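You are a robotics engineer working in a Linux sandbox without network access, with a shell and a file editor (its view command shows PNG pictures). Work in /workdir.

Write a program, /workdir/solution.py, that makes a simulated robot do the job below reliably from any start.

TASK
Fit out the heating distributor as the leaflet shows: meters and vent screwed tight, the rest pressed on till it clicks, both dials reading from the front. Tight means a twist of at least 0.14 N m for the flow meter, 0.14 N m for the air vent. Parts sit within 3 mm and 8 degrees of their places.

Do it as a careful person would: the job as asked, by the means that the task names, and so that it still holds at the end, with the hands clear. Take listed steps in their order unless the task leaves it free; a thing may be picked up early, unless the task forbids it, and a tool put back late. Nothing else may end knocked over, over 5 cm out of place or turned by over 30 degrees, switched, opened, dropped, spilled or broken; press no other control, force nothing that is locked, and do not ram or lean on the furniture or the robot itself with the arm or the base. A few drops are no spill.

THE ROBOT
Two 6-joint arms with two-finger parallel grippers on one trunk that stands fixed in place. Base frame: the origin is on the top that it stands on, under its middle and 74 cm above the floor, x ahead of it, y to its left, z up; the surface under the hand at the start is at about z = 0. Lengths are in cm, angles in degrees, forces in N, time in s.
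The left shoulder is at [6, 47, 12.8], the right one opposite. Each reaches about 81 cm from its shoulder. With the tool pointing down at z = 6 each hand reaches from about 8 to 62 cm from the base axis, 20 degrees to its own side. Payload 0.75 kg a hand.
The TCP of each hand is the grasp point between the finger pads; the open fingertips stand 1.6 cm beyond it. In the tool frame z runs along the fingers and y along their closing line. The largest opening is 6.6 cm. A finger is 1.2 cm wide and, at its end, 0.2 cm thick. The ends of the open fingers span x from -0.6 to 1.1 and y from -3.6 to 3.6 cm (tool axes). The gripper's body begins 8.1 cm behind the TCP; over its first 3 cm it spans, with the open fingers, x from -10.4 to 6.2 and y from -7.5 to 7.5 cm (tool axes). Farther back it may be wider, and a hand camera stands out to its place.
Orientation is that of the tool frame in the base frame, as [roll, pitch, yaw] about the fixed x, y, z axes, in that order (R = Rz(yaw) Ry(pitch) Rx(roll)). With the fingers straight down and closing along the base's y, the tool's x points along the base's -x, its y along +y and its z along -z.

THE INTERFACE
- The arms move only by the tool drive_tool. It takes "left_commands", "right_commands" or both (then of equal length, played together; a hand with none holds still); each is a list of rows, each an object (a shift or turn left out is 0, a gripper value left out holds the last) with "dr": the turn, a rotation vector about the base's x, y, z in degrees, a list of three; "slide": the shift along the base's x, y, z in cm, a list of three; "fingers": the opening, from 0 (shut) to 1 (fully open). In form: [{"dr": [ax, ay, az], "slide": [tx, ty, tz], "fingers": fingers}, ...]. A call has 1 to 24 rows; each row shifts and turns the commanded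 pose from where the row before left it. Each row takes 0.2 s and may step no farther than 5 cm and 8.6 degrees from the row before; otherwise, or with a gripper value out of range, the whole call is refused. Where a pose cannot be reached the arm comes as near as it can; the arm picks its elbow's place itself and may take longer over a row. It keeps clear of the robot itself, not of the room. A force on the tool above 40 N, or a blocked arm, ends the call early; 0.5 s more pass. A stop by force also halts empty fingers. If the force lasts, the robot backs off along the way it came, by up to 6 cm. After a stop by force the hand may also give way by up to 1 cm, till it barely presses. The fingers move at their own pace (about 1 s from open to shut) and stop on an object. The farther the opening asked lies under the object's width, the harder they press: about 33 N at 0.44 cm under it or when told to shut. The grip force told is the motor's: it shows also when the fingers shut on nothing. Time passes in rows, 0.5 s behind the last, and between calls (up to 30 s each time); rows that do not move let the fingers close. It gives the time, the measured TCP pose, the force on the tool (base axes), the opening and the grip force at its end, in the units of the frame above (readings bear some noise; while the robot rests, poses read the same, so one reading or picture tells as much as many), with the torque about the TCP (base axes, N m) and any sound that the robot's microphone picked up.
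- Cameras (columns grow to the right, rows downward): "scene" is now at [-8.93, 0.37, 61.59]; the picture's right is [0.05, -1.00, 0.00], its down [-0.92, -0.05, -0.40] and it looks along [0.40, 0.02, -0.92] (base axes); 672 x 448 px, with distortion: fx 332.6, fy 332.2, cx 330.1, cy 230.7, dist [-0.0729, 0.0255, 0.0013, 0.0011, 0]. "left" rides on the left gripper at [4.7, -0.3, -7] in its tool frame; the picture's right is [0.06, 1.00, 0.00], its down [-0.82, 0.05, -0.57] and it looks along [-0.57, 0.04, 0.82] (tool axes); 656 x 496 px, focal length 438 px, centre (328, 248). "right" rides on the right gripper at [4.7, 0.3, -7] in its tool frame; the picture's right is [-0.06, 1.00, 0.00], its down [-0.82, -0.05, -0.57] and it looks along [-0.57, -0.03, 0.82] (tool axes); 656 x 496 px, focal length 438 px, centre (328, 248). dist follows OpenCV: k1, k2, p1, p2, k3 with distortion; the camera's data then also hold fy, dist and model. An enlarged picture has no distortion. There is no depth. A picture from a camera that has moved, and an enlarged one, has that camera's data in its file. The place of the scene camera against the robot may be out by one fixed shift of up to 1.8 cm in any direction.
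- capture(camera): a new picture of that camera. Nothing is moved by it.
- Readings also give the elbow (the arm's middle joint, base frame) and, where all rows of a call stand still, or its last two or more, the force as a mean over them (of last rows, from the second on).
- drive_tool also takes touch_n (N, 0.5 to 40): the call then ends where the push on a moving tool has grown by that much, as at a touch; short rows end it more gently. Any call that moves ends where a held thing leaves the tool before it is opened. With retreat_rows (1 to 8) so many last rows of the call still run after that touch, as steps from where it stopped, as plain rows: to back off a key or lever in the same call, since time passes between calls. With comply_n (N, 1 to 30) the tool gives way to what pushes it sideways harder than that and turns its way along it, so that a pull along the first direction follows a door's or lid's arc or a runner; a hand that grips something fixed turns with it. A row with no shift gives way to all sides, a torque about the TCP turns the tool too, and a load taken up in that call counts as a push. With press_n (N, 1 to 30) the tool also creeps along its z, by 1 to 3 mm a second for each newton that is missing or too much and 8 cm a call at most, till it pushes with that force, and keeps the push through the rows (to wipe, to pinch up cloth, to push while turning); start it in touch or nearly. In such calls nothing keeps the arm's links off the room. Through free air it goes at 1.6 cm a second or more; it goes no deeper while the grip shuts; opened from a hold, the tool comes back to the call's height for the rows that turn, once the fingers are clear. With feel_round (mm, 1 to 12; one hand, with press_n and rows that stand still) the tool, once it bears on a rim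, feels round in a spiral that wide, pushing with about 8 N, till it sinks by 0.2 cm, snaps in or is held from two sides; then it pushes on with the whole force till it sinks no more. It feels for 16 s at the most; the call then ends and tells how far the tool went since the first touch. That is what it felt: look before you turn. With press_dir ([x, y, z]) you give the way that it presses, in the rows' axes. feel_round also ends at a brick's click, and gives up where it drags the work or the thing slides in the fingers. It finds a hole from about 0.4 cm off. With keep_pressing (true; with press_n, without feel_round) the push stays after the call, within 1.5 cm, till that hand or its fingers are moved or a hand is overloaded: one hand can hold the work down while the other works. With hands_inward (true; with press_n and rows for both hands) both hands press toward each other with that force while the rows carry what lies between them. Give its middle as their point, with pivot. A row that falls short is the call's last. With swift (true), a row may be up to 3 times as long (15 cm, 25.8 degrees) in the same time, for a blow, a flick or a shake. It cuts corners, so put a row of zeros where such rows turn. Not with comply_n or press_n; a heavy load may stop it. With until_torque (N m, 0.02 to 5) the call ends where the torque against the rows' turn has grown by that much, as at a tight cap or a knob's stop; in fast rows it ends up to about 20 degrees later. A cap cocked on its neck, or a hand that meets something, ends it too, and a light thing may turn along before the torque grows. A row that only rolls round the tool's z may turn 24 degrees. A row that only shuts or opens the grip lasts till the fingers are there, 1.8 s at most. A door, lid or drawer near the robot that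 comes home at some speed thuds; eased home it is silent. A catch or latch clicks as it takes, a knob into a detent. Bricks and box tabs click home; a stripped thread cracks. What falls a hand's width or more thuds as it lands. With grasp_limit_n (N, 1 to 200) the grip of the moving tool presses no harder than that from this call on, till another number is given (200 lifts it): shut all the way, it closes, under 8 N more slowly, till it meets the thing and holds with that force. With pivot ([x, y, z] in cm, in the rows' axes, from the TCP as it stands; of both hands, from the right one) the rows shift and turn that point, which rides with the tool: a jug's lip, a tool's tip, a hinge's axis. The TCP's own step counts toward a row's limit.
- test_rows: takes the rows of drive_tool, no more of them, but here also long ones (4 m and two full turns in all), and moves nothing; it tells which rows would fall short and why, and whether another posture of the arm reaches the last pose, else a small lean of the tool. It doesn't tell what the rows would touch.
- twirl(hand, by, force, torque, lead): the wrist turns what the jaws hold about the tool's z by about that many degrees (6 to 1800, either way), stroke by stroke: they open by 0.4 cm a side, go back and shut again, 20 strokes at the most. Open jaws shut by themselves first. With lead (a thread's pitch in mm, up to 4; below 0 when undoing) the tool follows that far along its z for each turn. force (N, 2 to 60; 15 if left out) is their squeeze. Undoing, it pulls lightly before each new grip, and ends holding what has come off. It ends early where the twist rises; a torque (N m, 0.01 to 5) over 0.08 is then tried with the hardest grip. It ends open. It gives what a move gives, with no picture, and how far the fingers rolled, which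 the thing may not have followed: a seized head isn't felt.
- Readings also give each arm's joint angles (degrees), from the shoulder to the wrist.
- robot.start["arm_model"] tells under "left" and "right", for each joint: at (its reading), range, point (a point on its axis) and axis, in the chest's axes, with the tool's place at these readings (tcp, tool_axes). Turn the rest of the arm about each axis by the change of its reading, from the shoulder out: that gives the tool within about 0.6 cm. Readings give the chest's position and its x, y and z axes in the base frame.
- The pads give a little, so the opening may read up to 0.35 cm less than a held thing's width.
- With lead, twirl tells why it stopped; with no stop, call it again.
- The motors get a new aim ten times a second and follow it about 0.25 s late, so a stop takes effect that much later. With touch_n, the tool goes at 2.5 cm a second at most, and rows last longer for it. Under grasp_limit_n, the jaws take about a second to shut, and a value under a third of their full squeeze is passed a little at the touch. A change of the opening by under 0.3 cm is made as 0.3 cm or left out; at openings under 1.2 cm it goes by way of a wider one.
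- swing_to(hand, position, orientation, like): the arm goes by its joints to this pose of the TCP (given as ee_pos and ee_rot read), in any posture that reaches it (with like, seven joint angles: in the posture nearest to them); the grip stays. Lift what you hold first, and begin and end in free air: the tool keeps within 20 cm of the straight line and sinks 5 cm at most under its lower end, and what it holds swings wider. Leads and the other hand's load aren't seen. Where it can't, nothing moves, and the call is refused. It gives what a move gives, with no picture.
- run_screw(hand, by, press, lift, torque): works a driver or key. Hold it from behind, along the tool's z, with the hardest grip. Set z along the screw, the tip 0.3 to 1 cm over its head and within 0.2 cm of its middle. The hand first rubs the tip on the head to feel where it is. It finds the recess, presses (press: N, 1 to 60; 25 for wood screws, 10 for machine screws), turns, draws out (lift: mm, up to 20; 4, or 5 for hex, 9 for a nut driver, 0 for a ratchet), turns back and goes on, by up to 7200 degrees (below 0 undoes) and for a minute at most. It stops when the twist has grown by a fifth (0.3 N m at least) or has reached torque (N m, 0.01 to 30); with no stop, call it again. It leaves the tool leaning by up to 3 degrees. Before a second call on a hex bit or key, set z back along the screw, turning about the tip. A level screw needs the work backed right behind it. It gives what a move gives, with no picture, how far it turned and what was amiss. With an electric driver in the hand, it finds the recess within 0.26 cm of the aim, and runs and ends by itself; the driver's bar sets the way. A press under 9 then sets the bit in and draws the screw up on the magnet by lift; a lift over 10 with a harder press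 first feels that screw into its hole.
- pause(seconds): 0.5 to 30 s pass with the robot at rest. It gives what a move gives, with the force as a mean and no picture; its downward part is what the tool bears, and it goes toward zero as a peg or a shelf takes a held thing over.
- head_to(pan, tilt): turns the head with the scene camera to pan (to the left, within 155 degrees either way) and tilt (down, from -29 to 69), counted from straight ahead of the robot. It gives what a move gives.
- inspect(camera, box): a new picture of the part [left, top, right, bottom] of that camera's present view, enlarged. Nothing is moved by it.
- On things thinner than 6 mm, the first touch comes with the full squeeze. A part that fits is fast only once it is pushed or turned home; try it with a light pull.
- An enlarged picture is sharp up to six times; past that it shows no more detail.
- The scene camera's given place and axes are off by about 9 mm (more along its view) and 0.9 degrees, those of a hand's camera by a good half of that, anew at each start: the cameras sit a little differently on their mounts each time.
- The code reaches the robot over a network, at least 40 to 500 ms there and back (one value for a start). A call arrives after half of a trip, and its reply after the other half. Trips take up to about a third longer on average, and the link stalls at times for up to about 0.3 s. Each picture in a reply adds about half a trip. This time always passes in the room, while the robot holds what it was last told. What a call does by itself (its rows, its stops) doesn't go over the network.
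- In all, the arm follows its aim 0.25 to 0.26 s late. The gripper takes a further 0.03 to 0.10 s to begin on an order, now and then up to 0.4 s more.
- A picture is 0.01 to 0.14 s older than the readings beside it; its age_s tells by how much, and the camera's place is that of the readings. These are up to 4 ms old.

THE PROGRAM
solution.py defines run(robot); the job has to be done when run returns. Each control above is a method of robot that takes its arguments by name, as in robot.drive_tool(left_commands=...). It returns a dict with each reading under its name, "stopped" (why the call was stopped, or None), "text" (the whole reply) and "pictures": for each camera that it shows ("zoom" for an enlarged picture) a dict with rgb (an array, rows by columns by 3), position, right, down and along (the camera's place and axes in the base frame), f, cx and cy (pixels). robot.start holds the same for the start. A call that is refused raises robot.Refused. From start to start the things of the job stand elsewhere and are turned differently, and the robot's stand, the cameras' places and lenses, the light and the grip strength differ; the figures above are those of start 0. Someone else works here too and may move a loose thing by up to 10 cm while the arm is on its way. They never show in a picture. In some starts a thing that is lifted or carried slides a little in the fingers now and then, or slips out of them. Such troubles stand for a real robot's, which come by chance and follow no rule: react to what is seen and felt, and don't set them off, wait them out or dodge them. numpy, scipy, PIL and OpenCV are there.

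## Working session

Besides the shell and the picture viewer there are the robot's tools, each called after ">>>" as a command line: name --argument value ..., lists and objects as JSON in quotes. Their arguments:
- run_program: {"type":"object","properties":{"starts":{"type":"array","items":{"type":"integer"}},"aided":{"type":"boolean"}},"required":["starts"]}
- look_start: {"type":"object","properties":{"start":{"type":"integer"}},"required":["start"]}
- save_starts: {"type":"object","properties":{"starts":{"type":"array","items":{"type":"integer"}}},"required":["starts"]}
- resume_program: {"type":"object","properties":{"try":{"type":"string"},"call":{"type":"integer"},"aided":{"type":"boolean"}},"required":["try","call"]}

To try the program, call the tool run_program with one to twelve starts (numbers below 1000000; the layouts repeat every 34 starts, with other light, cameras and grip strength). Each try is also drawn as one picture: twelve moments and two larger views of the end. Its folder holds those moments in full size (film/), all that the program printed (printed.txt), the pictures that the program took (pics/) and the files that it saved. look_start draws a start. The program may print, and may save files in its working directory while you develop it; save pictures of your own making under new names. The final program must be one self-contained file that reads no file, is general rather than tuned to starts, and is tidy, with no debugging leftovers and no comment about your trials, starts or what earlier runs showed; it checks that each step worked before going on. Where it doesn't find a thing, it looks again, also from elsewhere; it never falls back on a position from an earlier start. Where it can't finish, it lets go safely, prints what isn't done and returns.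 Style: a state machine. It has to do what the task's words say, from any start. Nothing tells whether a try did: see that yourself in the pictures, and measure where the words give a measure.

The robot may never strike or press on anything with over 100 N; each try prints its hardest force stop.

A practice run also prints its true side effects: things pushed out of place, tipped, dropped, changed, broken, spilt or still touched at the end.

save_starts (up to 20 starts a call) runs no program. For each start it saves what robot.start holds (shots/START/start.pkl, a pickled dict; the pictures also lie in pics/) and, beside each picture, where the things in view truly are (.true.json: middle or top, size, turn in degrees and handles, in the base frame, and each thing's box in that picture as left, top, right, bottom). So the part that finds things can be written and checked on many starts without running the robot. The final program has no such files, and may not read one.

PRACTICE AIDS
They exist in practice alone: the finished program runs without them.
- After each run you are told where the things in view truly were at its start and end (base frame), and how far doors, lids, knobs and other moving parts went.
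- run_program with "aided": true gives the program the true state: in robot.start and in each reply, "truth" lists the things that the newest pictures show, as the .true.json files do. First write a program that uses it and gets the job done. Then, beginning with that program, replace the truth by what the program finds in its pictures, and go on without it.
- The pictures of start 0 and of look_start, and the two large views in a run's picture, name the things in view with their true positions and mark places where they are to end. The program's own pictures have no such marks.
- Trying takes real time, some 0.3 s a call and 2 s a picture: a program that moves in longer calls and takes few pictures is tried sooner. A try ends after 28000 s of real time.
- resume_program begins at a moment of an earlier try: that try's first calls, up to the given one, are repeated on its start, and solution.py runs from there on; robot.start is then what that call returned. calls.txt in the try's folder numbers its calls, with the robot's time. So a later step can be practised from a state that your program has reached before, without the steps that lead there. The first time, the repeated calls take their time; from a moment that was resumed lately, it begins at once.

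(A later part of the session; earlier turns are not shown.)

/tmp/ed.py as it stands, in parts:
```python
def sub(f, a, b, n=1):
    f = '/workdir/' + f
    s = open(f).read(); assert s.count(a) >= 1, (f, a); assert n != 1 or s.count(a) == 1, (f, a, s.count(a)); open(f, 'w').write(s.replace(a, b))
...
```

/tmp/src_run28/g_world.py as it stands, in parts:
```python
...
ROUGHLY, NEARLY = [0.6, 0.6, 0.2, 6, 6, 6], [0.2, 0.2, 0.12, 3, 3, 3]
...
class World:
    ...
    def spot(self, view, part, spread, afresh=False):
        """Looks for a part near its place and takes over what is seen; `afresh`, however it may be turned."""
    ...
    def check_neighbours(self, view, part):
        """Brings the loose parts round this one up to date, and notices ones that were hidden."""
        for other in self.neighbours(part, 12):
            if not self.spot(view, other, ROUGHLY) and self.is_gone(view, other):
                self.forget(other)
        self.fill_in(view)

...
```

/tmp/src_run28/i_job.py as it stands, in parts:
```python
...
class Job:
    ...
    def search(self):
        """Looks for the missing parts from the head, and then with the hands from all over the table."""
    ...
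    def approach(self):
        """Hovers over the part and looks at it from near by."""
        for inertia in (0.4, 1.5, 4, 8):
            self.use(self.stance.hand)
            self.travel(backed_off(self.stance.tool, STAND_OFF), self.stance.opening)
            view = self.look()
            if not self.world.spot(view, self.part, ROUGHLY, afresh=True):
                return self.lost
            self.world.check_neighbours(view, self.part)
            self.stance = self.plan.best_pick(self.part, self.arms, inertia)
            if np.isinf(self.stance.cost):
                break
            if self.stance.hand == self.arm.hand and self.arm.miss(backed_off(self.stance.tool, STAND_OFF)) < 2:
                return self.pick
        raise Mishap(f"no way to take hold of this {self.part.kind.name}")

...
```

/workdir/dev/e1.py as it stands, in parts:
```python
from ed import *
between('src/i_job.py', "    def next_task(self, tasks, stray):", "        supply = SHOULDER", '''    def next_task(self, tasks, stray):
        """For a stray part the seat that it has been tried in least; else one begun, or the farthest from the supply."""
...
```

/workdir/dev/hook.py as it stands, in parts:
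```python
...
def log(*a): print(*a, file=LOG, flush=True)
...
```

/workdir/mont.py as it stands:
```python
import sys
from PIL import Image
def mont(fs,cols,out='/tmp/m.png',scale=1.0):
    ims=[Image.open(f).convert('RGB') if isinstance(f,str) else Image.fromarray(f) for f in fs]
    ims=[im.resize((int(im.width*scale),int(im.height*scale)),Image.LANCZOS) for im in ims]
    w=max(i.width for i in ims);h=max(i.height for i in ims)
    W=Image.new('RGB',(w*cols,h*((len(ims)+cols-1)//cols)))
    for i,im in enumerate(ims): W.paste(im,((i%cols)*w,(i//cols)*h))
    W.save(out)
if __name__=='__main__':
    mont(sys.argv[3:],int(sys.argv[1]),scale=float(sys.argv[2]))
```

```bash
cd /workdir/dev && python3 - <<'E'
from ed import *
sub('src/i_job.py','''            if not self.world.spot(view, self.part, ROUGHLY, afresh=True):
                return self.lost
            self.world.check_neighbours(view, self.part)''','''            if not self.world.spot(view, self.part, ROUGHLY, afresh=True):
                self.world.shunned.append(self.stance.tool)
                return self.lost
            self.world.check_neighbours(view, self.part)''')
E
cd /workdir; W=190 ./L 28 68 735 760; echo; W=190 ./L 28 106 425 475
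```

```text
 spot #737 True sup 0.82 agr 0.97 shr 0.98 n1 moved [0.04 0.08 0.06] 1 tilt 0 seat [0.01 -0.02 0.16] 
 settle 1 [-0.09 0.04 -0.02]
 down #740 [0.07 0. 0.41] F [5.1, -13.1, 19.2] T [0.49, 0.2, 0.04] w 2.46/0
 push -12.0 [0.06 0.01 0.2 -0.65 -0.34 0.01] F [6.7, -15.1, 29.5] T [0.43, 0.25, -0.02] w 2.46/0
 push -16.0 [0.05 0.03 0.2 -0.65 -0.34 0.01] F [0.5, -0.2, 21.4] T [-0.2, -0.08, 0.05] w 2.46/0
 #743 drive_tool stopped in row 1 (left hand) at 40 N 
 push -24.0 [0.05 0.05 0.2 -0.77 -0.28 0.11] F [9.3, -20.3, 31.7] T [0.37, 0.19, 0.01] w 2.46/0
 #745 drive_tool stopped in row 1 (left hand) at 40 N 
MISHAP #745 press_on_top stopped in row 1 (left hand) at 40 N 
RECOVER #745 t1146 cpu90 ('actuator head', 2) left sb1.0
CHOOSE #747 t1149 cpu90 ('actuator head', 2) left sb1.0
APPROACH #747 t1149 cpu90 ('actuator head', 3) left sb0.0 at [26.04 1.85 10.87] tilt 0 cost 0.9 right slant 5 open 5.1 elbow 63
 spot #750 True sup 0.80 agr 0.87 shr 1.00 n1 moved [0.01 -0.08 -0.08] 0 tilt 0 seat [0.08 -0.01 0.08] 
PICK #750 t1158 cpu90 ('actuator head', 3) right sb0.0 at [26.09 1.84 10.82] tilt 0 cost 0.6 right slant 5 open 5.1 elbow 63
 spot #752 True sup 0.72 agr 0.86 shr 1.00 n1 moved [0.01 0.05 0.] 0 tilt 0 seat [0.03 -0. 0.08] 
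DRAW_OFF #752 t1160 cpu91 ('actuator head', 3) right sb0.0
 settle 0 [-0.04 -0.03 0.02]
 shut #755 tool moved [0.04 0.09 -0.01] F [-4.5, -11.1, 0.2] T [0.36, -0.29, 0.01] w 3.95/6
 down #756 [-0.01 -0.03 -0.25] F [2.6, 1.5, -7.9] T [0.38, -0.06, -0.01] w 3.95/5
 hold #757 True sup 0.74 agr 0.84 shr 1.00 n1 moved [0.14 -0.01 -0.09] turn 0.4 grip [0.38 0.01 0.54] w 3.95 
 shut #758 tool moved [-0.01 -0.01 0.07] F [4.6, 10.7, 3.4] T [-0.16, 0.2, 0.03] w 3.92/31
 hold #760 True sup 0.75 agr 0.85 shr 1.00 n1 moved [-0. 0.01 -0.] turn 0.0 grip [0.38 0.01 0.53] w 3.92 
CARRY #760 t1167 cpu91 ('actuator head', 3) right sb0.0
 D 0.70 425 [-0.05 -0.15 -0.09 -0.02 -0. 0.14]

 down #425 [-0.03 0.09 0.16] rel [0.03 -0.11 1.65] [-0.49 -0.02] F [10.8, -22.8, -3.7] T [-0.39, 0.44, -0.89] w 3.24/26
 down #426 [0.08 0.03 1.73] rel [-0.08 -0.08 1.8] [1.1 -0.01] F [3.2, -6.0, 7.1] T [0.33, 0.76, -0.6] w 3.22/26
 push -2.0 rel [-0.07 -0.08 1.81] [1.22 -0.38] F [5.4, -10.3, 5.7] T [0.35, 0.3, -0.52] w 3.22/26
 push -4.0 rel [-0.05 -0.07 1.78] [1.11 -1.25] F [10.0, -15.5, 8.4] T [0.26, 0.25, -0.52] w 3.20/25
 push -7.0 rel [0.04 -0.04 1.71] [1.1 -2.02] F [12.7, -16.9, 7.7] T [0.03, 0.01, -0.6] w 3.20/26
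 push -11.0 rel [0.09 -0.01 1.63] [0.84 -2.97] F [19.1, -24.8, 12.3] T [0.17, 0.13, -0.78] w 3.22/26
 D none
 hold #432 True sup 0.68 agr 0.85 shr 0.94 n6 moved [0.02 -0.08 0.15] turn 1.1 grip [0.22 -0.01 1.67] w 3.18 TRUE [0.03 -0.41 -0.03] tilt 6 yaw 67.0 z [11.8, 13.4]
 settle 3 [0.05 0.02 -0.66]
 down #436 [-0.05 -0.11 1.21] rel [-0.01 0.2 2.73] [1.21 -0.79] F [2.8, -8.5, 4.0] T [0.27, 0.07, 0.19] w 3.18/26
 D 0.71 489 [-0.19 0.18 0.01 0. 0. 2.05]
 hold #438 True sup 0.75 agr 0.94 shr 0.88 n1 moved [0. 0.01 -0.01] turn 1.5 grip [0.23 -0.01 1.67] w 3.18 TRUE [0.14 -0.1 -0.04] tilt 4 yaw 66.0 z [12.3, 13.9]
 settle 3 [0.02 -0.12 -0.75]
 down #442 [0. -0.15 0.66] rel [-0.06 0.06 2.17] [0.62 -0.4] F [0.3, -4.0, 6.0] T [0.27, 0.11, 0.14] w 3.18/26
 hold #444 True sup 0.83 agr 0.94 shr 0.91 n1 moved [0.01 0.01 -0.03] turn 1.6 grip [0.23 0. 1.64] w 3.18 TRUE [0.13 -0.06 -0.03] tilt 3 yaw 66.0 z [11.8, 13.3]
 settle 3 [0. -0.04 -0.12]
 down #448 [0.1 -0.18 0.61] rel [-0.28 0.16 2.12] [0.83 0.01] F [0.2, -5.6, 11.1] T [0.39, 0.09, 0.25] w 3.18/26
MISHAP #448 perch the lock collar doesn't go into its seat
RECOVER #448 t776 cpu61 ('lock collar', 0) left sb1.0
 hold #449 True sup 0.81 agr 0.96 shr 0.75 n1 moved [-0.02 -0. -0.02] turn 4.9 grip [0.22 0. 1.62] w 3.18 TRUE [0.1 -0.03 -0.06] tilt 4 yaw 67.0 z [11.0, 12.6]
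 hold #451 True sup 0.77 agr 0.99 shr 0.99 n1 moved [0.01 -0. -0.01] turn 0.5 grip [0.23 -0. 1.61] w 3.18 TRUE [0.17 -0.06 -0.07] tilt 4 yaw 67.0 z [15.6, 17.2]
CARRY #451 t778 cpu61 ('lock collar', 0) left sb1.0
 hold #454 True sup 0.82 agr 0.99 shr 0.99 n1 moved [-0.03 0. 0.01] turn 0.4 grip [0.19 -0. 1.61] w 3.16 TRUE [0.13 -0.08 -0.11] tilt 1 yaw -39.0 z [16.5, 17.9]
PERCH #454 t787 cpu62 ('lock collar', 0) left sb1.0 at [34.47 -1.51 17.31] tilt 2 cost 5.0 left slant 41 open 4.5 elbow 68
 settle 3 [0.18 0.07 0.13]
 hold #459 True sup 0.79 agr 0.99 shr 0.81 n1 moved [-0. -0. 0.] turn 0.5 grip [0.19 -0.01 1.62] w 3.16 TRUE [0.14 -0.05 -0.02] tilt 1 yaw -39.0 z [11.7, 13.1]
 settle 3 [0.03 -0.01 -0.05]
 down #463 [0.09 -0.08 0.44] rel [-0.12 0.03 1.95] [-0.06 -0.81] F [6.9, -2.7, 15.5] T [0.35, 0.39, -0.35] w 3.16/26
 down #464 [0.03 -0.13 1.76] rel [-0.13 0.13 1.84] [0.61 -1.59] F [6.5, 1.5, 22.8] T [0.29, 0.75, -0.38] w 3.18/26
 push -2.0 rel [-0.05 0.04 0.02] [0.08 -0.05] F [7.3, -7.2, 10.6] T [-0.22, 0.34, -0.15] w 3.18/26
 hold #466 True sup 0.73 agr 0.98 shr 0.51 n1 moved [0.01 -0.01 0.03] turn 2.5 grip [0.2 -0.02 1.65] w 3.18 TRUE [0.1 0.07 0.09] tilt 0 yaw -40.0 z [9.1, 10.4]
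 spot #469 True sup 0.74 agr 0.98 shr 0.62 n1 moved [-0.02 0.02 0.02] 3 tilt 0 seat [-0.03 0.02 0.02] TRUE [0.11 0.05 0.12] tilt 0 yaw -39.0 z [9.1, 10.4]
CHOOSE #469 t800 cpu62 ('lock collar', 0) left sb1.0
PRESS_ON_TOP #469 t800 cpu62 ('lock collar', 0) left sb1.0 at [35.17 -0.98 9.68] tilt 0 cost 4.6 right slant 10 open 4.5 elbow 65
 spot #472 True sup 0.79 agr 0.98 shr 0.63 n1 moved [0.03 0.08 0.09] 1 tilt 1 seat [-0. -0.05 0.1] TRUE [0.08 -0.03 -0.06] tilt 0 yaw -39.0 z [9.1, 10.4]
 settle 2 [0.1 -0.01 0.1]
```

```bash
cd /workdir; ./S 28 75 | sed -n '/#8[0-9][0-9] /,$p' | cut -c1-150 | head -120
```

```text
CARRY #810 t1431 ('adaptor ring', 1) right sb0.6
PERCH #812 t1436 ('adaptor ring', 1) right sb0.6 at [31. -9.04 11.76] tilt 0 cost 0.2 right slant 5 elbow 89
PRESS #821 t1445 ('adaptor ring', 1) right sb0.6
 #823 drive_tool heard: snap
APPROACH #826 t1451 ('adaptor ring', 0) right sb0.0 at [13.87 24.77 0.53] tilt 0 cost 2.7 left slant 25 elbow 124
CARRY #836 t1468 ('adaptor ring', 0) left sb0.0
PERCH #839 t1477 ('adaptor ring', 0) left sb0.0 at [25.87 -7.93 11.6] tilt 1 cost 2.1 left slant 25 elbow 74
PRESS_ON_TOP #853 t1492 ('adaptor ring', 0) left sb0.0 at [25.84 -7.73 8.62] tilt 0 cost 0.3 right slant 0 elbow 88
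 #861 drive_tool heard: snap
APPROACH #864 t1515 ('actuator head', 3) right sb0.0 at [19.69 -38.21 3.34] tilt 89 cost 8.5 right slant 21 elbow 1
CARRY #873 t1528 ('actuator head', 3) right sb0.0
SET_DOWN #875 t1533 ('actuator head', 3) right sb0.0 at [23.94 -20.27 6.5] tilt 90 cost 9.7 right slant 20 elbow 11
APPROACH #880 t1541 ('actuator head', 3) right sb0.6 at [24.02 -20.42 3.09] tilt 90 cost 4.9 right slant 45 elbow 
CARRY #890 t1558 ('actuator head', 3) right sb0.6
 #891 drive_tool heard: thud|stopped in row 17 (right hand): the held thing left the tool; the commanded pose is now the measured 
MISHAP #891 carry stopped in row 17 (right hand): the held thing left the tool; the commanded pose is now the measured one
RECOVER #891 t1563 ('actuator head', 3) right sb1.6
LOST #893 t1566 ('actuator head', 3) right sb1.6
 survey right [0, 0, 0, 0, 4, 1, 1] missing [0, 0, 0, 0, 0, 0, 0]
APPROACH #894 t1566 ('actuator head', 3) right sb2.3 at [22.86 -16.14 3.71] tilt 180 cost 12.3 right slant 55 elbo
CARRY #903 t1584 ('actuator head', 3) right sb2.3
SET_DOWN #905 t1590 ('actuator head', 3) right sb2.3 at [29.27 -35.11 6.18] tilt 88 cost 10.3 right slant 29 elbow
APPROACH #910 t1596 ('actuator head', 3) right sb2.9 at [29.49 -35.11 2.94] tilt 89 cost 5.2 right slant 29 elbow 
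CARRY #920 t1611 ('actuator head', 3) right sb2.9
PERCH #922 t1618 ('actuator head', 3) right sb2.9 at [42.02 -11.35 14.18] tilt 3 cost 4.1 right slant 60 elbow 110
PRESS_ON_TOP #932 t1630 ('actuator head', 3) right sb2.9 at [41.88 -11.52 10.71] tilt 0 cost 0.6 right slant 5 elb
 #940 drive_tool stopped in row 1 (right hand) at 40 N 
APPROACH #944 t1648 ('actuator head', 0) right sb0.0 at [41.85 -11.85 10.82] tilt 0 cost 0.5 right slant 0 elbow 6
DRAW_OFF #948 t1654 ('actuator head', 0) right sb0.0
CARRY #957 t1665 ('actuator head', 0) right sb0.0
PERCH #959 t1668 ('actuator head', 0) right sb0.0 at [25.75 -7.87 13.64] tilt 1 cost 0.1 right slant 0 elbow 86
PRESS #965 t1674 ('actuator head', 0) right sb0.0
PRESS_ON_TOP #972 t1682 ('actuator head', 0) right sb1.5 at [25.87 -7.79 10.81] tilt 0 cost 0.0 right slant 0 elbo
 #980 drive_tool stopped in row 1 (right hand) at 40 N 
APPROACH #984 t1697 ('actuator head', 1) right sb0.0 at [25.83 -7.88 10.93] tilt 0 cost 0.4 right slant 0 elbow 86
DRAW_OFF #988 t1703 ('actuator head', 1) right sb0.0
CARRY #996 t1712 ('actuator head', 1) right sb0.0
PERCH #1000 t1719 ('actuator head', 1) right sb0.0 at [31.05 -9.03 13.44] tilt 1 cost 0.1 right slant 2 elbow 79
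PRESS #1006 t1725 ('actuator head', 1) right sb0.0
PRESS_ON_TOP #1013 t1733 ('actuator head', 1) right sb1.5 at [31.19 -9.15 10.83] tilt 0 cost 0.0 right slant 0 elb
 #1022 drive_tool stopped in row 1 (right hand) at 40 N 
APPROACH #1025 t1748 ('actuator head', 2) right sb0.0 at [31.22 -9.14 10.88] tilt 0 cost 0.4 right slant 0 elbow 8
DRAW_OFF #1029 t1754 ('actuator head', 2) right sb0.0
CARRY #1037 t1763 ('actuator head', 2) right sb0.0
PERCH #1039 t1766 ('actuator head', 2) right sb0.0 at [36.53 -10.48 13.79] tilt 0 cost 0.1 right slant 0 elbow 75
PRESS #1046 t1773 ('actuator head', 2) right sb0.0
 #1049 drive_tool heard: snap
APPROACH #1052 t1780 ('actuator head', 3) right sb0.0 at [22.16 -27.98 3.21] tilt 90 cost 4.9 right slant 30 elbow
CARRY #1061 t1792 ('actuator head', 3) right sb0.0
PERCH #1064 t1800 ('actuator head', 3) right sb0.0 at [41.87 -11.28 14.28] tilt 3 cost 4.1 right slant 60 elbow 75
PRESS_ON_TOP #1076 t1814 ('actuator head', 3) right sb0.0 at [41.7 -11.66 10.86] tilt 1 cost 0.7 right slant 5 elb
 #1084 drive_tool heard: snap
APPROACH #1087 t1832 ('actuator head', 1) right sb0.0 at [30.21 -23.96 3.19] tilt 89 cost 4.9 right slant 39 elbow
CARRY #1099 t1852 ('actuator head', 1) right sb0.0
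PERCH #1102 t1862 ('actuator head', 1) right sb0.0 at [31.28 -9.12 13.93] tilt 4 cost 3.8 right slant 56 elbow 124
PRESS_ON_TOP #1113 t1875 ('actuator head', 1) right sb0.0 at [31.23 -8.91 10.93] tilt 1 cost 0.4 right slant 0 elb
 #1122 drive_tool stopped in row 1 (right hand) at 41 N 
APPROACH #1125 t1892 ('actuator head', 0) right sb0.0 at [31.14 -9.16 10.89] tilt 0 cost 0.5 right slant 0 elbow 8
DRAW_OFF #1129 t1899 ('actuator head', 0) right sb0.0
CARRY #1137 t1909 ('actuator head', 0) right sb0.0
PERCH #1139 t1912 ('actuator head', 0) right sb0.0 at [25.69 -7.76 13.98] tilt 0 cost 0.2 right slant 1 elbow 86
PRESS #1148 t1921 ('actuator head', 0) right sb0.0
 #1151 drive_tool heard: snap
APPROACH #1154 t1928 ('actuator head', 1) right sb0.0 at [36.3 -37.25 3.06] tilt 91 cost 5.9 right slant 46 elbow 
CARRY #1164 t1944 ('actuator head', 1) right sb0.0
PERCH #1167 t1953 ('actuator head', 1) right sb0.0 at [31.5 -9.06 14.21] tilt 2 cost 3.4 right slant 45 elbow 96
PRESS_ON_TOP #1182 t1971 ('actuator head', 1) right sb0.0 at [31.4 -9.08 11.02] tilt 1 cost 0.5 right slant 0 elbo
 #1188 drive_tool heard: snap
APPROACH #1191 t1985 ('red dial', 0) right sb0.0 at [28.66 -47.73 1.74] tilt 0 cost 3.0 right slant 5 elbow 145
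CARRY #1200 t1998 ('red dial', 0) right sb0.0
PERCH #1203 t2006 ('red dial', 0) right sb0.0 at [21.96 0.6 12.93] tilt 0 cost 2.7 right slant 5 elbow 73
FACE #1214 t2022 ('red dial', 0) left sb0.0
PRESS #1222 t2039 ('red dial', 0) left sb0.0
 #1224 drive_tool heard: snap
APPROACH #1227 t2045 ('blue dial', 0) left sb0.0 at [49.12 -47.16 1.57] tilt 0 cost 3.3 right slant 0 elbow 96
CARRY #1237 t2062 ('blue dial', 0) right sb0.0
PERCH #1240 t2070 ('blue dial', 0) right sb0.0 at [20.21 -6.43 13.03] tilt 1 cost 3.0 right slant 1 elbow 90
FACE #1249 t2080 ('blue dial', 0) right sb0.0
PRESS #1257 t2092 ('blue dial', 0) right sb0.0
 #1259 drive_tool heard: snap
FINISH #1262 t2097 ('blue dial', 0) right sb0.0
END #1263 t2102 mem270 [-0.84 0.26 -0.03 1.86 -2.28 -1.61 0.07 -0.16 0.17 -0.7 -1.19 1.51 0.02 0.09 -0.05 0.04 0.05 -0.18 0
```

```bash
cd /workdir; ./S 28 74 | sed -n '/#6[7-9][0-9] /,$p' | cut -c1-150 | head -150 | grep -v '^CARRY' | tail -90; ls runs/028_start74 | grep -v -E '^(d|v)[0-9]'; ls runs | tail -5
```

```text
PRESS #675 t1097 ('lock collar', 3) left sb0.6
 #679 drive_tool heard: snap
APPROACH #682 t1104 ('adaptor ring', 0) left sb0.0 at [33.5 18.2 1.83] tilt 0 cost 2.6 left slant 5 elbow 100
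 spot #686 False sup 0.08 agr 0.19 shr 1.00 n1 moved [0. 0. 0.] 0 tilt 0 
MISHAP #686 pick the adaptor ring isn't where it was
RECOVER #686 t1109 ('adaptor ring', 0) left sb1.0
APPROACH #688 t1111 ('adaptor ring', 0) left sb1.0 at [33.52 18.17 1.76] tilt 0 cost 2.8 left slant 0 elbow 106
 spot #690 False sup 0.03 agr 0.00 shr 1.00 n1 moved [0. 0. 0.] 0 tilt 0 
LOST #690 t1114 ('adaptor ring', 0) left sb1.0
 survey left [0, 0, 0, 4, 4, 1, 1] missing [0, 0, 0, 0, 0, 0, 0]
APPROACH #691 t1114 ('adaptor ring', 0) left sb1.7 at [28.52 35.13 1.72] tilt 0 cost 2.7 left slant 0 elbow 137
SET_DOWN #702 t1128 ('adaptor ring', 0) left sb1.7 at [12.11 0.01 3.05] tilt 0 cost 2.5 left slant 0 elbow 85
APPROACH #707 t1134 ('adaptor ring', 0) left sb2.3 at [11.93 -0.04 0.5] tilt 0 cost 0.6 right slant 5 elbow 91
PERCH #719 t1155 ('adaptor ring', 0) right sb2.3 at [43.03 -12.46 11.87] tilt 0 cost 0.3 right slant 5 elbow 73
PRESS #725 t1159 ('adaptor ring', 0) right sb2.3
 #727 drive_tool heard: snap
APPROACH #730 t1164 ('adaptor ring', 1) right sb0.0 at [19.32 35.47 1.81] tilt 0 cost 4.0 left slant 0 elbow 152
SET_DOWN #742 t1180 ('adaptor ring', 1) left sb0.0 at [21.61 0.3 4.01] tilt 1 cost 3.8 left slant 1 elbow 78
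APPROACH #748 t1186 ('adaptor ring', 1) left sb0.6 at [21.54 -0.11 1.72] tilt 0 cost 2.0 right slant 5 elbow 71
PERCH #761 t1208 ('adaptor ring', 1) right sb0.6 at [42.46 -6.95 11.77] tilt 1 cost 1.6 right slant 5 elbow 61
PRESS_ON_TOP #775 t1220 ('adaptor ring', 1) right sb0.6 at [42.48 -6.82 9.12] tilt 11 cost 1.7 right slant 10 elbo
 #781 drive_tool heard: snap
APPROACH #784 t1229 ('adaptor ring', 2) right sb0.0 at [13.52 22.29 0.52] tilt 0 cost 5.2 left slant 20 elbow 152
PERCH #799 t1251 ('adaptor ring', 2) left sb0.0 at [41.58 -1.5 11.8] tilt 0 cost 4.6 left slant 20 elbow 56
PRESS_ON_TOP #809 t1259 ('adaptor ring', 2) left sb0.0 at [41.67 -1.57 8.81] tilt 0 cost 4.0 right slant 10 elbow 
 #817 drive_tool heard: snap
APPROACH #820 t1278 ('adaptor ring', 3) right sb0.0 at [32.05 23.64 1.77] tilt 0 cost 2.3 left slant 10 elbow 125
PERCH #833 t1296 ('adaptor ring', 3) left sb0.0 at [40.87 3.89 11.47] tilt 1 cost 1.9 left slant 10 elbow 61
PRESS_ON_TOP #844 t1305 ('adaptor ring', 3) left sb0.0 at [40.88 3.83 8.96] tilt 10 cost 2.0 left slant 10 elbow 6
 #851 drive_tool heard: snap
APPROACH #854 t1314 ('actuator head', 3) left sb0.0 at [14.98 -35.89 1.96] tilt 90 cost 9.7 right slant 46 elbow 1
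PERCH #867 t1338 ('actuator head', 3) right sb0.0 at [40.48 4.27 13.63] tilt 2 cost 4.2 right slant 44 elbow 66
PRESS_ON_TOP #878 t1346 ('actuator head', 3) right sb0.0 at [40.9 4.02 10.83] tilt 0 cost 2.1 left slant 10 elbow 
APPROACH #891 t1364 ('actuator head', 0) left sb0.0 at [40.87 3.95 10.87] tilt 0 cost 3.5 left slant 20 elbow 67
DRAW_OFF #895 t1369 ('actuator head', 0) left sb0.0
SET_DOWN #905 t1381 ('actuator head', 0) left sb0.0 at [22.06 -7.91 6.1] tilt 0 cost 2.7 left slant 20 elbow 74
APPROACH #911 t1387 ('actuator head', 0) left sb0.6 at [49.56 -40.81 2.16] tilt 92 cost 6.2 right slant 27 elbow 1
PERCH #925 t1410 ('actuator head', 0) right sb0.6 at [43.22 -12.06 14.41] tilt 2 cost 5.5 right slant 65 elbow 80
PRESS_ON_TOP #937 t1419 ('actuator head', 0) right sb0.6 at [43.14 -12.24 10.86] tilt 0 cost 0.6 right slant 5 elb
APPROACH #949 t1434 ('actuator head', 1) right sb0.0 at [43.11 -12.33 10.85] tilt 0 cost 2.2 right slant 5 elbow 6
DRAW_OFF #953 t1438 ('actuator head', 1) right sb0.0
PERCH #963 t1447 ('actuator head', 1) right sb0.0 at [42.33 -6.93 13.74] tilt 0 cost 1.7 right slant 5 elbow 57
PRESS #971 t1454 ('actuator head', 1) right sb0.0
 #973 drive_tool heard: snap
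APPROACH #976 t1458 ('actuator head', 3) right sb0.0 at [24.29 -31.94 3.21] tilt 90 cost 7.9 right slant 40 elbow 
SET_DOWN #987 t1475 ('actuator head', 3) right sb0.0 at [22.04 8.05 5.86] tilt 1 cost 6.2 right slant 50 elbow 99
APPROACH #992 t1480 ('actuator head', 3) right sb0.6 at [21.94 8.4 3.72] tilt 0 cost 2.2 left slant 10 elbow 109
PERCH #1005 t1502 ('actuator head', 3) left sb0.6 at [40.78 3.73 14.83] tilt 1 cost 2.3 left slant 10 elbow 56
PRESS #1013 t1510 ('actuator head', 3) left sb0.6
 #1016 drive_tool heard: snap
APPROACH #1019 t1515 ('actuator head', 2) left sb0.0 at [21.96 -8.04 3.71] tilt 0 cost 4.3 right slant 15 elbow 84
PERCH #1032 t1538 ('actuator head', 2) right sb0.0 at [41.66 -1.29 13.6] tilt 1 cost 3.9 right slant 15 elbow 57
PRESS #1038 t1542 ('actuator head', 2) right sb0.0
 #1040 drive_tool heard: snap
APPROACH #1043 t1547 ('actuator head', 0) right sb0.0 at [33.75 -27.57 3.85] tilt 0 cost 0.7 right slant 5 elbow 1
 hold #1054 False sup 0.28 agr 0.85 shr 0.78 n24 moved [0. 0. 0.] turn 0.0 grip [0.42 0.04 3.4] w 2.65 
PUT_AWAY #1054 t1564 ('actuator head', 0) right sb0.0
 #1055 drive_tool stopped in row 1 (right hand): the held thing left the tool; the commanded pose is now the measured one
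MISHAP #1055 put_away stopped in row 1 (right hand): the held thing left the tool; the commanded pose is now the measured one
RECOVER #1055 t1571 ('actuator head', 0) right sb2.0
LOST #1057 t1574 ('actuator head', 0) right sb2.0
 survey right [0, 0, 0, 0, 0, 1, 1] missing [0, 0, 0, 0, 0, 0, 0]
PRESS_ON_TOP #1058 t1574 ('actuator head', 0) right sb2.7 at [43.13 -12.38 10.99] tilt 0 cost 0.7 right slant 5 el
 #1064 drive_tool heard: snap
APPROACH #1067 t1584 ('red dial', 0) right sb0.0 at [27.9 -40.84 2.86] tilt 0 cost 3.0 right slant 0 elbow 141
PERCH #1078 t1597 ('red dial', 0) right sb0.0 at [36.83 -19.11 12.88] tilt 0 cost 2.7 right slant 0 elbow 93
FACE #1089 t1606 ('red dial', 0) right sb0.0
PRESS #1097 t1618 ('red dial', 0) right sb0.0
 #1099 drive_tool heard: snap
APPROACH #1102 t1623 ('blue dial', 0) right sb0.0 at [44.22 -48.82 1.8] tilt 0 cost 3.3 right slant 5 elbow 113
PERCH #1114 t1640 ('blue dial', 0) right sb0.0 at [43.83 -18.24 12.82] tilt 0 cost 3.1 right slant 5 elbow 80
FACE #1127 t1649 ('blue dial', 0) right sb0.0
PRESS #1135 t1662 ('blue dial', 0) right sb0.0
 #1136 drive_tool heard: snap
 #1137 drive_tool heard: pop
 #1138 drive_tool heard: snap
FINISH #1139 t1666 ('blue dial', 0) right sb0.0
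END #1140 t1671 mem268 [0.09 -0.24 -0.03 -1.08 -0.55 -0.27 -1.25 -0.48 0.33 2.36 0.72 -0.37 0.41 0.35 -0.81 0.28 0.36 -0.11
calls.txt
film
film.png
lags.pkl
log.txt
pics
printed.txt
solution.py
028_start75
028_start77
028_start79
028_start82
028_start83
```

```bash
cd /workdir; W=190 ./L 28 74 1043 1067; W=190 ./L 28 74 1127 1140; python3 mont.py 3 0.7 runs/028_start74/v105[0-9].jpg runs/028_start74/v1049.jpg; sed -n '1130,1140p' runs/028_start74/calls.txt | cut -c1-150
```

```text
 spot #1043 True sup 0.93 agr 0.99 shr 1.00 n1 moved [-0.02 0.01 -0.01] 0 tilt 0 seat [0.02 0.02 0.1] 
CHOOSE #1043 t1547 cpu132 ('actuator head', 2) right sb0.0
APPROACH #1043 t1547 cpu132 ('actuator head', 0) right sb0.0 at [33.75 -27.57 3.85] tilt 0 cost 0.7 right slant 5 open 5.1 elbow 122
 spot #1045 True sup 0.72 agr 0.93 shr 1.00 n2 moved [0.04 -0.06 -0.12] 0 tilt 0 TRUE [0.19 -0.06 0.06] tilt 0 yaw -90.0 z [1.2, 6.3]
PICK #1045 t1552 cpu132 ('actuator head', 0) right sb0.0 at [33.78 -27.63 3.74] tilt 0 cost 0.4 right slant 5 open 5.1 elbow 122
 spot #1047 True sup 0.76 agr 0.90 shr 1.00 n1 moved [-0.01 -0.01 0.05] 0 tilt 0 TRUE [0.18 -0.02 0.01] tilt 0 yaw -90.0 z [1.2, 6.3]
 settle 0 [0.01 -0.02 0.02]
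 shut #1050 tool moved [-0.01 -0.09 -0.06] F [1.4, 0.7, 1.2] T [-0.1, 0.27, -0.03] w 3.90/33
 hold #1052 True sup 0.79 agr 0.91 shr 1.00 n8 moved [0.22 0.04 2.77] turn 1.6 grip [0.42 0.04 3.4] w 3.85 TRUE [0.2 -0.06 0.05] tilt 2 yaw -94.0 z [1.3, 6.6]
CARRY #1052 t1558 cpu134 ('actuator head', 0) right sb0.0
 hold #1054 False sup 0.28 agr 0.85 shr 0.78 n24 moved [0. 0. 0.] turn 0.0 grip [0.42 0.04 3.4] w 2.65 
PUT_AWAY #1054 t1564 cpu140 ('actuator head', 0) right sb0.0
 #1055 drive_tool stopped in row 1 (right hand): the held thing left the tool; the commanded pose is now the measured one
MISHAP #1055 put_away stopped in row 1 (right hand): the held thing left the tool; the commanded pose is now the measured one
RECOVER #1055 t1571 cpu140 ('actuator head', 0) right sb2.0
LOST #1057 t1574 cpu140 ('actuator head', 0) right sb2.0
 survey right [0, 0, 0, 0, 0, 1, 1] missing [0, 0, 0, 0, 0, 0, 0]
CHOOSE #1058 t1574 cpu140 ('actuator head', 0) right sb2.7
PRESS_ON_TOP #1058 t1574 cpu140 ('actuator head', 0) right sb2.7 at [43.13 -12.38 10.99] tilt 0 cost 0.7 right slant 5 open 5.1 elbow 69
 spot #1060 True sup 0.71 agr 0.90 shr 1.00 n1 moved [0.01 0.01 -0.03] 0 tilt 0 seat [-0. 0.03 0.22] TRUE [0.08 -0.06 -0.07] tilt 0 yaw -70.0 z [8.4, 13.5]
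 settle 1 [0.06 0.02 -0.03]
 down #1063 [0.04 0.11 0.51] F [6.1, 6.2, 15.5] T [-0.3, 0.57, -0.05] w 2.47/0
 #1064 drive_tool heard: snap
 push -12.0 [-0.04 0.04 0.19 0.27 -0.16 0.23] F [8.9, 9.0, 21.4] T [-0.19, 0.04, 0.02] w 2.47/0
 spot #1067 True sup 0.71 agr 0.90 shr 1.00 n1 moved [-0.04 -0.01 0.11] 0 tilt 0 seat [0. 0.03 0.11] TRUE [0.08 -0.06 -0.07] tilt 0 yaw -70.0 z [8.2, 13.3]
CHOOSE #1067 t1584 cpu140 ('actuator head', 0) right sb2.7
APPROACH #1067 t1584 cpu141 ('red dial', 0) right sb0.0 at [27.9 -40.84 2.86] tilt 0 cost 3.0 right slant 0 open 5.1 elbow 141
 spot #1127 True sup 0.90 agr 0.95 shr 1.00 n1 moved [-0.02 0. -0.08] 0 tilt 0 seat [0.06 0.02 0.64] 
CHOOSE #1127 t1649 cpu143 ('blue dial', 0) right sb0.0
TURN #1127 t1649 cpu143 ('blue dial', 0) right sb0.0
FACE #1127 t1649 cpu143 ('blue dial', 0) right sb0.0
 spot #1129 True sup 0.91 agr 0.89 shr 1.00 n1 moved [-0.01 -0.01 0.04] 0 tilt 0 seat [0.05 0.01 0.68] 
 misturn 130.49486827007127
 settle 0 [0.02 0.07 0.06]
 shut #1133 tool moved [-0.02 0.02 -0.05] F [6.7, 5.4, 1.2] T [-0.12, 0.28, -0.02] w 3.85/33
 sweep -65>65 turned 0 off [-0.05 0.03 -0.] F [10.3, 7.6, 3.2] T [0.01, 0.07, -0.07] w 3.85/33
 misturn 0.5523686269851851
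PRESS #1135 t1662 cpu144 ('blue dial', 0) right sb0.0
 #1136 drive_tool heard: snap
 push -6.0 rel [0.01 0.06 0.1] [-0.17 -0.08] F [5.8, 2.3, 12.9] T [-0.08, 0.14, -0.04] w 3.85/33
 #1137 drive_tool heard: pop
 #1138 drive_tool heard: snap
 spot #1139 True sup 0.92 agr 0.96 shr 1.00 n1 moved [0.03 0.02 -0.02] 0 tilt 0 seat [0.03 0.03 0.08] 
 misturn 0.45573927304411654
CHOOSE #1139 t1666 cpu144 ('blue dial', 0) right sb0.0
FINISH #1139 t1666 cpu144 ('blue dial', 0) right sb0.0
END #1140 t1671 cpu144 mem268 [0.09 -0.24 -0.03 -1.08 -0.55 -0.27 -1.25 -0.48 0.33 2.36 0.72 -0.37 0.41 0.35 -0.81 0.28 0.36 -0.11 0.41 -0.38 -0.11 -0.13 -0.11 0.44 1.47 -0.38 -1.13 0.8 0.41
 32.51 -5.16 -0.37]
1130 1654.6 s drive_tool
1131 1655.6 s drive_tool
1132 1656.4 s drive_tool
1133 1658.0 s drive_tool
1134 1662.2 s drive_tool
1135 1662.3 s capture
1136 1663.2 s drive_tool
1137 1664.4 s drive_tool
1138 1665.8 s drive_tool
1139 1665.9 s capture
1140 1671.3 s drive_toolTraceback (most recent call last):
  File "/workdir/mont.py", line 11, in <module>
    mont(sys.argv[3:],int(sys.argv[1]),scale=float(sys.argv[2]))
    ~~~~^^^^^^^^^^^^^^^^^^^^^^^^^^^^^^^^^^^^^^^^^^^^^^^^^^^^^^^^
  File "/workdir/mont.py", line 4, in mont
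    ims=[Image.open(f).convert('RGB') if isinstance(f,str) else Image.fromarray(f) for f in fs]
         ~~~~~~~~~~^^^
    fp = builtins.open(filename, "rb")
FileNotFoundError: [Errno 2] No such file or directory: 'runs/028_start74/v1049.jpg'
```

View /tmp/m.png

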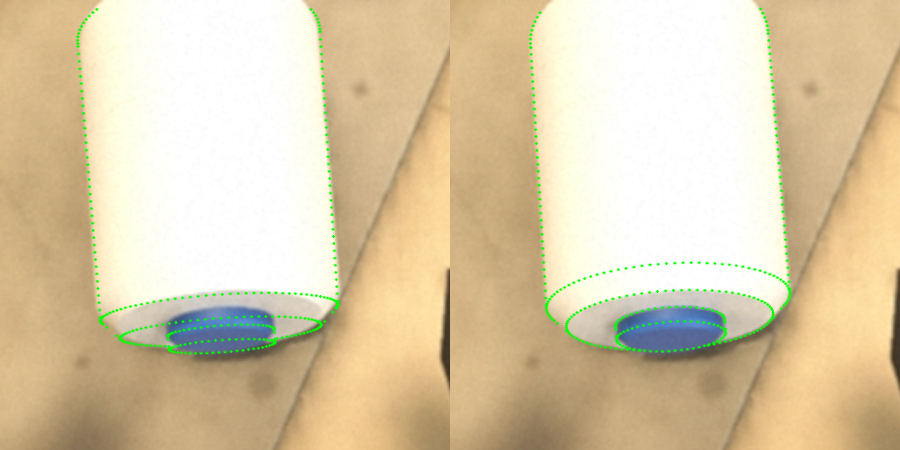

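```bash
cd /workdir; cat src/e_arm.py
```

```text
# ------------------------------------------------------------------- the arm

STIFFNESS = np.radians([43, 265, 227, 10.4, 37, 10.4]) * 100    # N cm per degree of each joint
HAND_WEIGHT = 6.5
ROW_SHIFT, ROW_TURN, CALL_ROWS = 4.0, 8.3, 24
MOST_DRIFT = np.repeat([1.5, 3.0], 3)   # the largest twist that one move's error is believed to be


class Mishap(Exception):
    """A step didn't go as it should."""


class Missed(Mishap):
    """The fingers shut on something else than the part, or on nothing."""


class Overload(Mishap):
    """The robot stopped a move because of the force on the tool."""


def joint_loads(hand, joints, force, point):
    """The torque in N cm that each joint needs for the tool to put a force on a point."""
    slopes = jacobian(hand, joints)
    return np.degrees(slopes[:3].T @ force) + slopes[3:].T @ np.cross(point - tool_at(hand, joints)[:3, 3], force)


def lag(hand, joints, ways):
    """By how much the command leads each joint when that last moved this way (-1 to 1)."""
    elbow, wrist, tool = links(hand, joints)
    out, hand_middle = about(2, joints[0])[:3, 0], wrist[:3, 3] * 0.55 + tool[:3, 3] * 0.45
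    masses = ((0.8, SHOULDER[hand] * 0.3 + elbow[:3, 3] * 0.7), (0.75, (elbow + wrist)[:3, 3] / 2), (0.7, hand_middle))
    load = sum(0.0981 * mass * (centre - SHOULDER[hand]) @ out for mass, centre in masses)
    sag = wrist[:3, :2].T @ np.cross(hand_middle - wrist[:3, 3], HAND_WEIGHT * Z) / STIFFNESS[3:5]
    middle = np.array([0, -0.17 * load, -0.43, *sag, 0])
    return middle + ways * np.array([0.13, 0.52 + 0.097 * load, 0.42, 0.15, 0.21, 0.14])


class Arm:
    """Moves one arm in true joint angles, allowing for its offsets, sag and friction."""

    def __init__(self, robot, hand, calibration):
        self.robot, self.hand, self.calibration = robot, hand, calibration
        self.clicks = 0     # things heard to snap on, less things heard to pop off
        self.adrift = False     # whether the robot has changed the commanded pose since the last free move
        self.note(robot.start)
        self.command = tool_at(hand, self.read + lag(hand, self.read, np.zeros(6)))

    def note(self, reply):
        self.read = joints_for(self.hand, read_pose(reply, self.hand))
        self.opening, self.torque = reply[self.hand + "_width"], np.array(reply[self.hand + "_torque"])
        self.listen(reply)

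    def listen(self, reply):
        heard = str(reply.get("heard"))
        self.clicks += heard.count("snap") - heard.count("pop")

    @property
    def clicked(self):
        return self.clicks > 0

    @property
    def joints(self):
        return self.read + self.calibration.offsets(self.hand)

    @property
    def tool(self):
        return tool_at(self.hand, self.joints)

    def drive(self, commands, opening=None, then=(), **options):
        """Leads the command through these poses; `then` are further rows."""
        commands = list(commands)
        while commands:
            rows, command = [], self.command
            while commands and len(rows) < CALL_ROWS - len(then):
                twist = twist_to(command, commands[0])
                count = int(max(length(twist[:3]) / ROW_SHIFT, length(twist[3:]) / ROW_TURN)) + 1
                rows.append({"slide": (twist[:3] / count).tolist(), "dr": (twist[3:] / count).tolist()})
                command = commands.pop(0) if count == 1 else nudged(command, twist / count)
            if opening is not None:
                rows[0]["fingers"] = min(opening / FULL_OPENING, 1.0)
            rows += [] if commands else then
            reply = self.robot.drive_tool(**{self.hand + "_commands": rows}, **options)
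            self.note(reply)
            reset = reply["stopped"] or "commanded pose is now" in reply["text"]
            self.command = tool_at(self.hand, self.read) if reset else command
            self.adrift |= bool(reset)
            if reply["stopped"]:
                raise (Overload if "force" in reply["stopped"] else Mishap)(reply["stopped"])

    def follow(self, path, opening=None, pace=1.0, free=True):
        """Runs through true joint angles. In `free` air it learns from where the arm comes to rest."""
        path = np.vstack([self.joints, path]) - self.calibration.offsets(self.hand)
        while len(path) > 2 and np.abs(path[-1] - path[-2]).max() < 0.01:
            path = path[:-1]
        commands = []
        for a, b in zip(path, path[1:]):
            ways = np.clip((b - a) / 0.08, -1, 1)
            trail = tool_at(self.hand, np.linspace(a, b, 5))
            twists = np.array([twist_to(p, q) for p, q in zip(trail, trail[1:])])
            count = max(length(twists[:, :3]).sum() / ROW_SHIFT, length(twists[:, 3:]).sum() / ROW_TURN) / pace
            stops = np.linspace(a, b, int(1.1 * count) + 2)[1:]
            commands += [tool_at(self.hand, stop + lag(self.hand, stop, ways)) for stop in stops]
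        self.drive(commands, opening)
        if free:
            gain = 1.0 if self.adrift else np.interp(np.ptp(path, axis=0).max(), (2, 12), (0.4, 0.8))
            aim = np.where(np.abs(path[-1] - path[-2]) > 0.12, path[-1], self.read)
            error = twist_to(tool_at(self.hand, aim), tool_at(self.hand, self.read))
            self.command, self.adrift = nudged(self.command, gain * np.clip(error, -MOST_DRIFT, MOST_DRIFT)), False

    def glide(self, *goals, **options):
        """Moves the tool along straight lines through true poses."""
        legs = zip((self.tool, *goals), goals)
        self.follow([joints for start, goal in legs for joints in straight(self.hand, start, goal)], **options)

    def miss(self, goal, upright=1.0):
        """How far the tool is from a pose, a degree counting as a millimetre and height by a factor."""
        twist = twist_to(self.tool, within_reach(self.hand, goal))
        return max(length(twist[:3] * [1, 1, upright]), length(twist[3:]) / 10)

    def settle(self, goal, tolerance, tries=3, upright=1.0):
        for _ in range(tries):
            if self.miss(goal, upright) > tolerance:
                self.glide(goal)

    def push(self, goal, force, point):
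        """Holds the tool at a pose while it puts a force on a point, winding the joints up to match."""
        joints = joints_for(self.hand, goal) - self.calibration.offsets(self.hand)
        wind = joint_loads(self.hand, joints, force, point) / STIFFNESS
        self.drive([tool_at(self.hand, joints + wind + lag(self.hand, joints, np.clip(wind / 0.2, -1, 1)))])

    def fingers(self, opening, **options):
        """Opens or shuts the hand, with the arm slack where it stands."""
        slack = tool_at(self.hand, self.read + lag(self.hand, self.read, np.zeros(6)))
        self.drive([slack], then=[{"fingers": min(opening / FULL_OPENING, 1.0)}], **options)

    def look(self):
        reply = self.robot.capture(camera=self.hand)
        self.listen(reply)
        return self.calibration.view(reply["pictures"][self.hand], self.hand, self.read, self.opening)
```

```bash
cd /workdir; python3 - <<'E'
import glob,re,numpy as np
n=0
for f in sorted(glob.glob('runs/02[4-8]_*/log.txt')):
    st=''
    L=open(f).read().split('\n')
    for i,l in enumerate(L):
        if l[:1].isupper(): st=l
        m=re.match(r'\s+hold #(\d+) (\w+) .*moved \[(.*?)\] turn (\S+) grip \[(.*?)\] w (\S+)',l)
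        if m:
            n+=1
            mv=np.array(m[3].split(),float)
            if np.linalg.norm(mv)>0.7 or m[2]=='False' or float(m[4])>15:
                nxt=[x.split()[0] for x in L[i+1:i+40] if x[:1].isupper()][:4]
                print(f[5:17],st.split()[0],re.search(r"\('(.*?)'",st)[1][:8],m[1],m[2],mv,m[4],m[5],'w',m[6],nxt)
print(n)
E
echo; grep -h "held thing left" runs/02[4-8]_*/log.txt | grep MISHAP | awk '{print $3}' | sort | uniq -c; grep -c "heard: pop" runs/02[4-8]_*/log.txt | grep -v ':0'
```

```text
024_start11/ PERCH lock col 513 True [-0.03 -0.01 -0.27] 21.4 0.06 0.   0.95 w 3.15 ['CHOOSE', 'PRESS_ON_TOP', 'MISHAP', 'RECOVER']
024_start12/ PERCH adaptor  693 True [-0.04 -0.   -0.14] 17.4  0.36 -0.    0.95 w 2.95 ['CHOOSE', 'PRESS_ON_TOP', 'CHOOSE', 'APPROACH']
024_start13/ PERCH adaptor  661 True [-0.02  0.   -0.06] 18.0  0.3  -0.02  1.31 w 2.96 ['CHOOSE', 'PRESS_ON_TOP', 'CHOOSE', 'APPROACH']
024_start14/ PICK flow met 181 True [-0.01  0.02  0.17] 17.6 0.15 0.02 1.17 w 2.27 ['CARRY', 'SET_DOWN', 'CHOOSE', 'APPROACH']
024_start15/ PICK lock col 429 True [ 0.1   0.01 -0.02] 35.9 0.48 0.01 1.37 w 3.15 ['CARRY', 'PUT_AWAY', 'SET_DOWN', 'CHOOSE']
024_start16/ RECOVER flow met 271 True [-1.45 -0.01 -0.04] 3.2 -1.33 -0.02  0.94 w 1.62 ['CHOOSE', 'TURN', 'SCREW', 'CHOOSE']
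024_start4/l RECOVER flow met 62 False [0. 0. 0.] 0.0  0.16 -0.    0.94 w 1.26 ['CARRY', 'PUT_AWAY', 'SET_DOWN', 'CHOOSE']
024_start4/l RECOVER flow met 64 False [0. 0. 0.] 0.0  0.16 -0.    0.94 w 1.26 ['CARRY', 'PUT_AWAY', 'SET_DOWN', 'CHOOSE']
024_start4/l CARRY flow met 66 False [0. 0. 0.] 0.0  0.16 -0.    0.94 w 1.26 ['PUT_AWAY', 'SET_DOWN', 'CHOOSE', 'APPROACH']
024_start8/l CARRY actuator 700 False [0. 0. 0.] 0.0 1.27 0.01 0.54 w 3.95 ['PUT_AWAY', 'SET_DOWN', 'CHOOSE', 'APPROACH']
025_start1/l PERCH adaptor  574 True [-0.14 -0.   -0.1 ] 19.1  0.14 -0.01  1.26 w 2.98 ['CHOOSE', 'PRESS_ON_TOP', 'CHOOSE', 'APPROACH']
025_start1/l DRAW_OFF actuator 897 False [0. 0. 0.] 0.0  0.33 -0.    0.84 w 3.59 ['CARRY', 'MISHAP', 'RECOVER', 'LOST']
025_start1/l DRAW_OFF actuator 949 True [-0.13 -0.    0.79] 0.3  0.06 -0.01  1.51 w 4.05 ['MISHAP', 'RECOVER', 'CHOOSE', 'APPROACH']
025_start34/ PICK actuator 657 False [0. 0. 0.] 0.0 0.14 0.   0.7  w 3.85 ['CARRY', 'SET_DOWN', 'CHOOSE', 'APPROACH']
025_start39/ PICK flow met 39 False [0. 0. 0.] 0.0 0.28 0.   0.97 w 2.24 ['CARRY', 'PUT_AWAY', 'SET_DOWN', 'CHOOSE']
025_start39/ CARRY flow met 41 False [0. 0. 0.] 0.0 0.28 0.   0.97 w 2.24 ['PUT_AWAY', 'SET_DOWN', 'CHOOSE', 'APPROACH']
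025_start49/ PERCH adaptor  696 True [-0.    0.   -0.09] 19.3 0.15 0.   1.1  w 3.08 ['CHOOSE', 'PRESS_ON_TOP', 'CHOOSE', 'APPROACH']
025_start5/l PERCH adaptor  502 True [-0.03  0.01 -0.09] 17.4 0.2  0.01 1.12 w 2.97 ['CHOOSE', 'PRESS_ON_TOP', 'CHOOSE', 'PRESS_ON_TOP']
026_start1/l CARRY lock col 415 False [0. 0. 0.] 0.0 0.19 0.01 1.4  w 3.15 ['SET_DOWN', 'CHOOSE', 'APPROACH', 'PICK']
026_start1/l PICK actuator 826 False [0. 0. 0.] 0.0 0.19 0.   0.61 w 3.81 ['CARRY', 'PUT_AWAY', 'SET_DOWN', 'MISHAP']
026_start1/l CARRY actuator 828 False [0. 0. 0.] 0.0 0.19 0.   0.61 w 3.77 ['PUT_AWAY', 'SET_DOWN', 'MISHAP', 'RECOVER']
026_start1/l RECOVER actuator 835 False [0. 0. 0.] 0.0 0.19 0.   0.61 w 3.71 ['CARRY', 'PUT_AWAY', 'SET_DOWN', 'CHOOSE']
026_start1/l RECOVER actuator 837 False [0. 0. 0.] 0.0 0.19 0.   0.61 w 3.71 ['CARRY', 'PUT_AWAY', 'SET_DOWN', 'CHOOSE']
026_start1/l CARRY actuator 839 False [0. 0. 0.] 0.0 0.19 0.   0.61 w 3.71 ['PUT_AWAY', 'SET_DOWN', 'CHOOSE', 'APPROACH']
026_start69/ CARRY actuator 712 True [0.71 0.01 0.35] 20.2  0.26 -0.04  2.8  w 3.92 ['PUT_AWAY', 'SET_DOWN', 'CHOOSE', 'APPROACH']
026_start70/ PICK actuator 848 True [0.08 0.07 2.64] 2.0 0.3  0.07 3.22 w 3.85 ['CARRY', 'PERCH', 'PRESS', 'CHOOSE']
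026_start78/ PERCH lock col 487 True [ 0.04  0.   -0.17] 20.4  0.35 -0.    1.17 w 3.16 ['MISHAP', 'RECOVER', 'CARRY', 'PERCH']
026_start78/ PERCH lock col 502 True [-0.02  0.   -0.13] 16.2 0.32 0.01 1.08 w 3.16 ['MISHAP', 'RECOVER', 'CARRY', 'PERCH']
026_start81/ PERCH adaptor  639 True [-0.   -0.   -0.05] 15.2  0.3  -0.    1.23 w 2.96 ['CHOOSE', 'PRESS_ON_TOP', 'CHOOSE', 'APPROACH']
028_start103 PERCH adaptor  543 True [-0.   -0.   -0.13] 19.5 0.28 0.01 1.16 w 3.07 ['CHOOSE', 'PRESS_ON_TOP', 'CHOOSE', 'APPROACH']
028_start106 PERCH lock col 400 True [ 0.02  0.   -0.21] 19.6  0.2  -0.02  1.1  w 3.28 ['MISHAP', 'RECOVER']
028_start106 PERCH adaptor  607 True [-0.01  0.   -0.07] 16.5  0.27 -0.01  1.11 w 2.96 ['CHOOSE', 'PRESS_ON_TOP', 'CHOOSE', 'APPROACH']
028_start71/ CARRY actuator 690 False [0. 0. 0.] 0.0  0.47 -0.02  1.14 w 3.83 ['PUT_AWAY', 'SET_DOWN', 'CHOOSE', 'APPROACH']
028_start74/ PERCH adaptor  772 True [ 0.    0.   -0.11] 15.7  0.21 -0.    1.02 w 3.02 ['CHOOSE', 'PRESS_ON_TOP', 'CHOOSE', 'APPROACH']
028_start74/ PICK actuator 1052 True [0.22 0.04 2.77] 1.6 0.42 0.04 3.4  w 3.85 ['CARRY', 'PUT_AWAY', 'MISHAP', 'RECOVER']
028_start74/ CARRY actuator 1054 False [0. 0. 0.] 0.0 0.42 0.04 3.4  w 2.65 ['PUT_AWAY', 'MISHAP', 'RECOVER', 'LOST']
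028_start75/ CARRY actuator 998 True [-0.17 -0.06  2.33] 1.9 -0.02 -0.04  2.92 w 3.85 ['PERCH', 'PRESS', 'CHOOSE', 'PRESS_ON_TOP']
028_start79/ PICK flow met 112 True [ 0.72 -0.03  1.2 ] 2.1  0.93 -0.02  2.11 w 2.27 ['CARRY', 'PERCH', 'CHOOSE', 'TURN']
028_start79/ PERCH lock col 510 True [ 0.04  0.01 -0.24] 17.8 0.23 0.   1.01 w 3.24 ['CHOOSE', 'PRESS_ON_TOP', 'CHOOSE', 'APPROACH']
028_start82/ PERCH adaptor  665 True [-0.01  0.   -0.07] 15.1 0.28 0.03 1.13 w 3.09 ['CHOOSE', 'PRESS_ON_TOP', 'CHOOSE', 'APPROACH']
028_start83/ PERCH adaptor  650 True [-0.04 -0.01 -0.07] 17.8 0.22 0.   1.01 w 2.97 ['CHOOSE', 'PRESS_ON_TOP', 'CHOOSE', 'APPROACH']
4629

      9 carry
      2 pick
      1 put_away
runs/025_start6/log.txt:1
runs/028_start69/log.txt:1
runs/028_start74/log.txt:1
```

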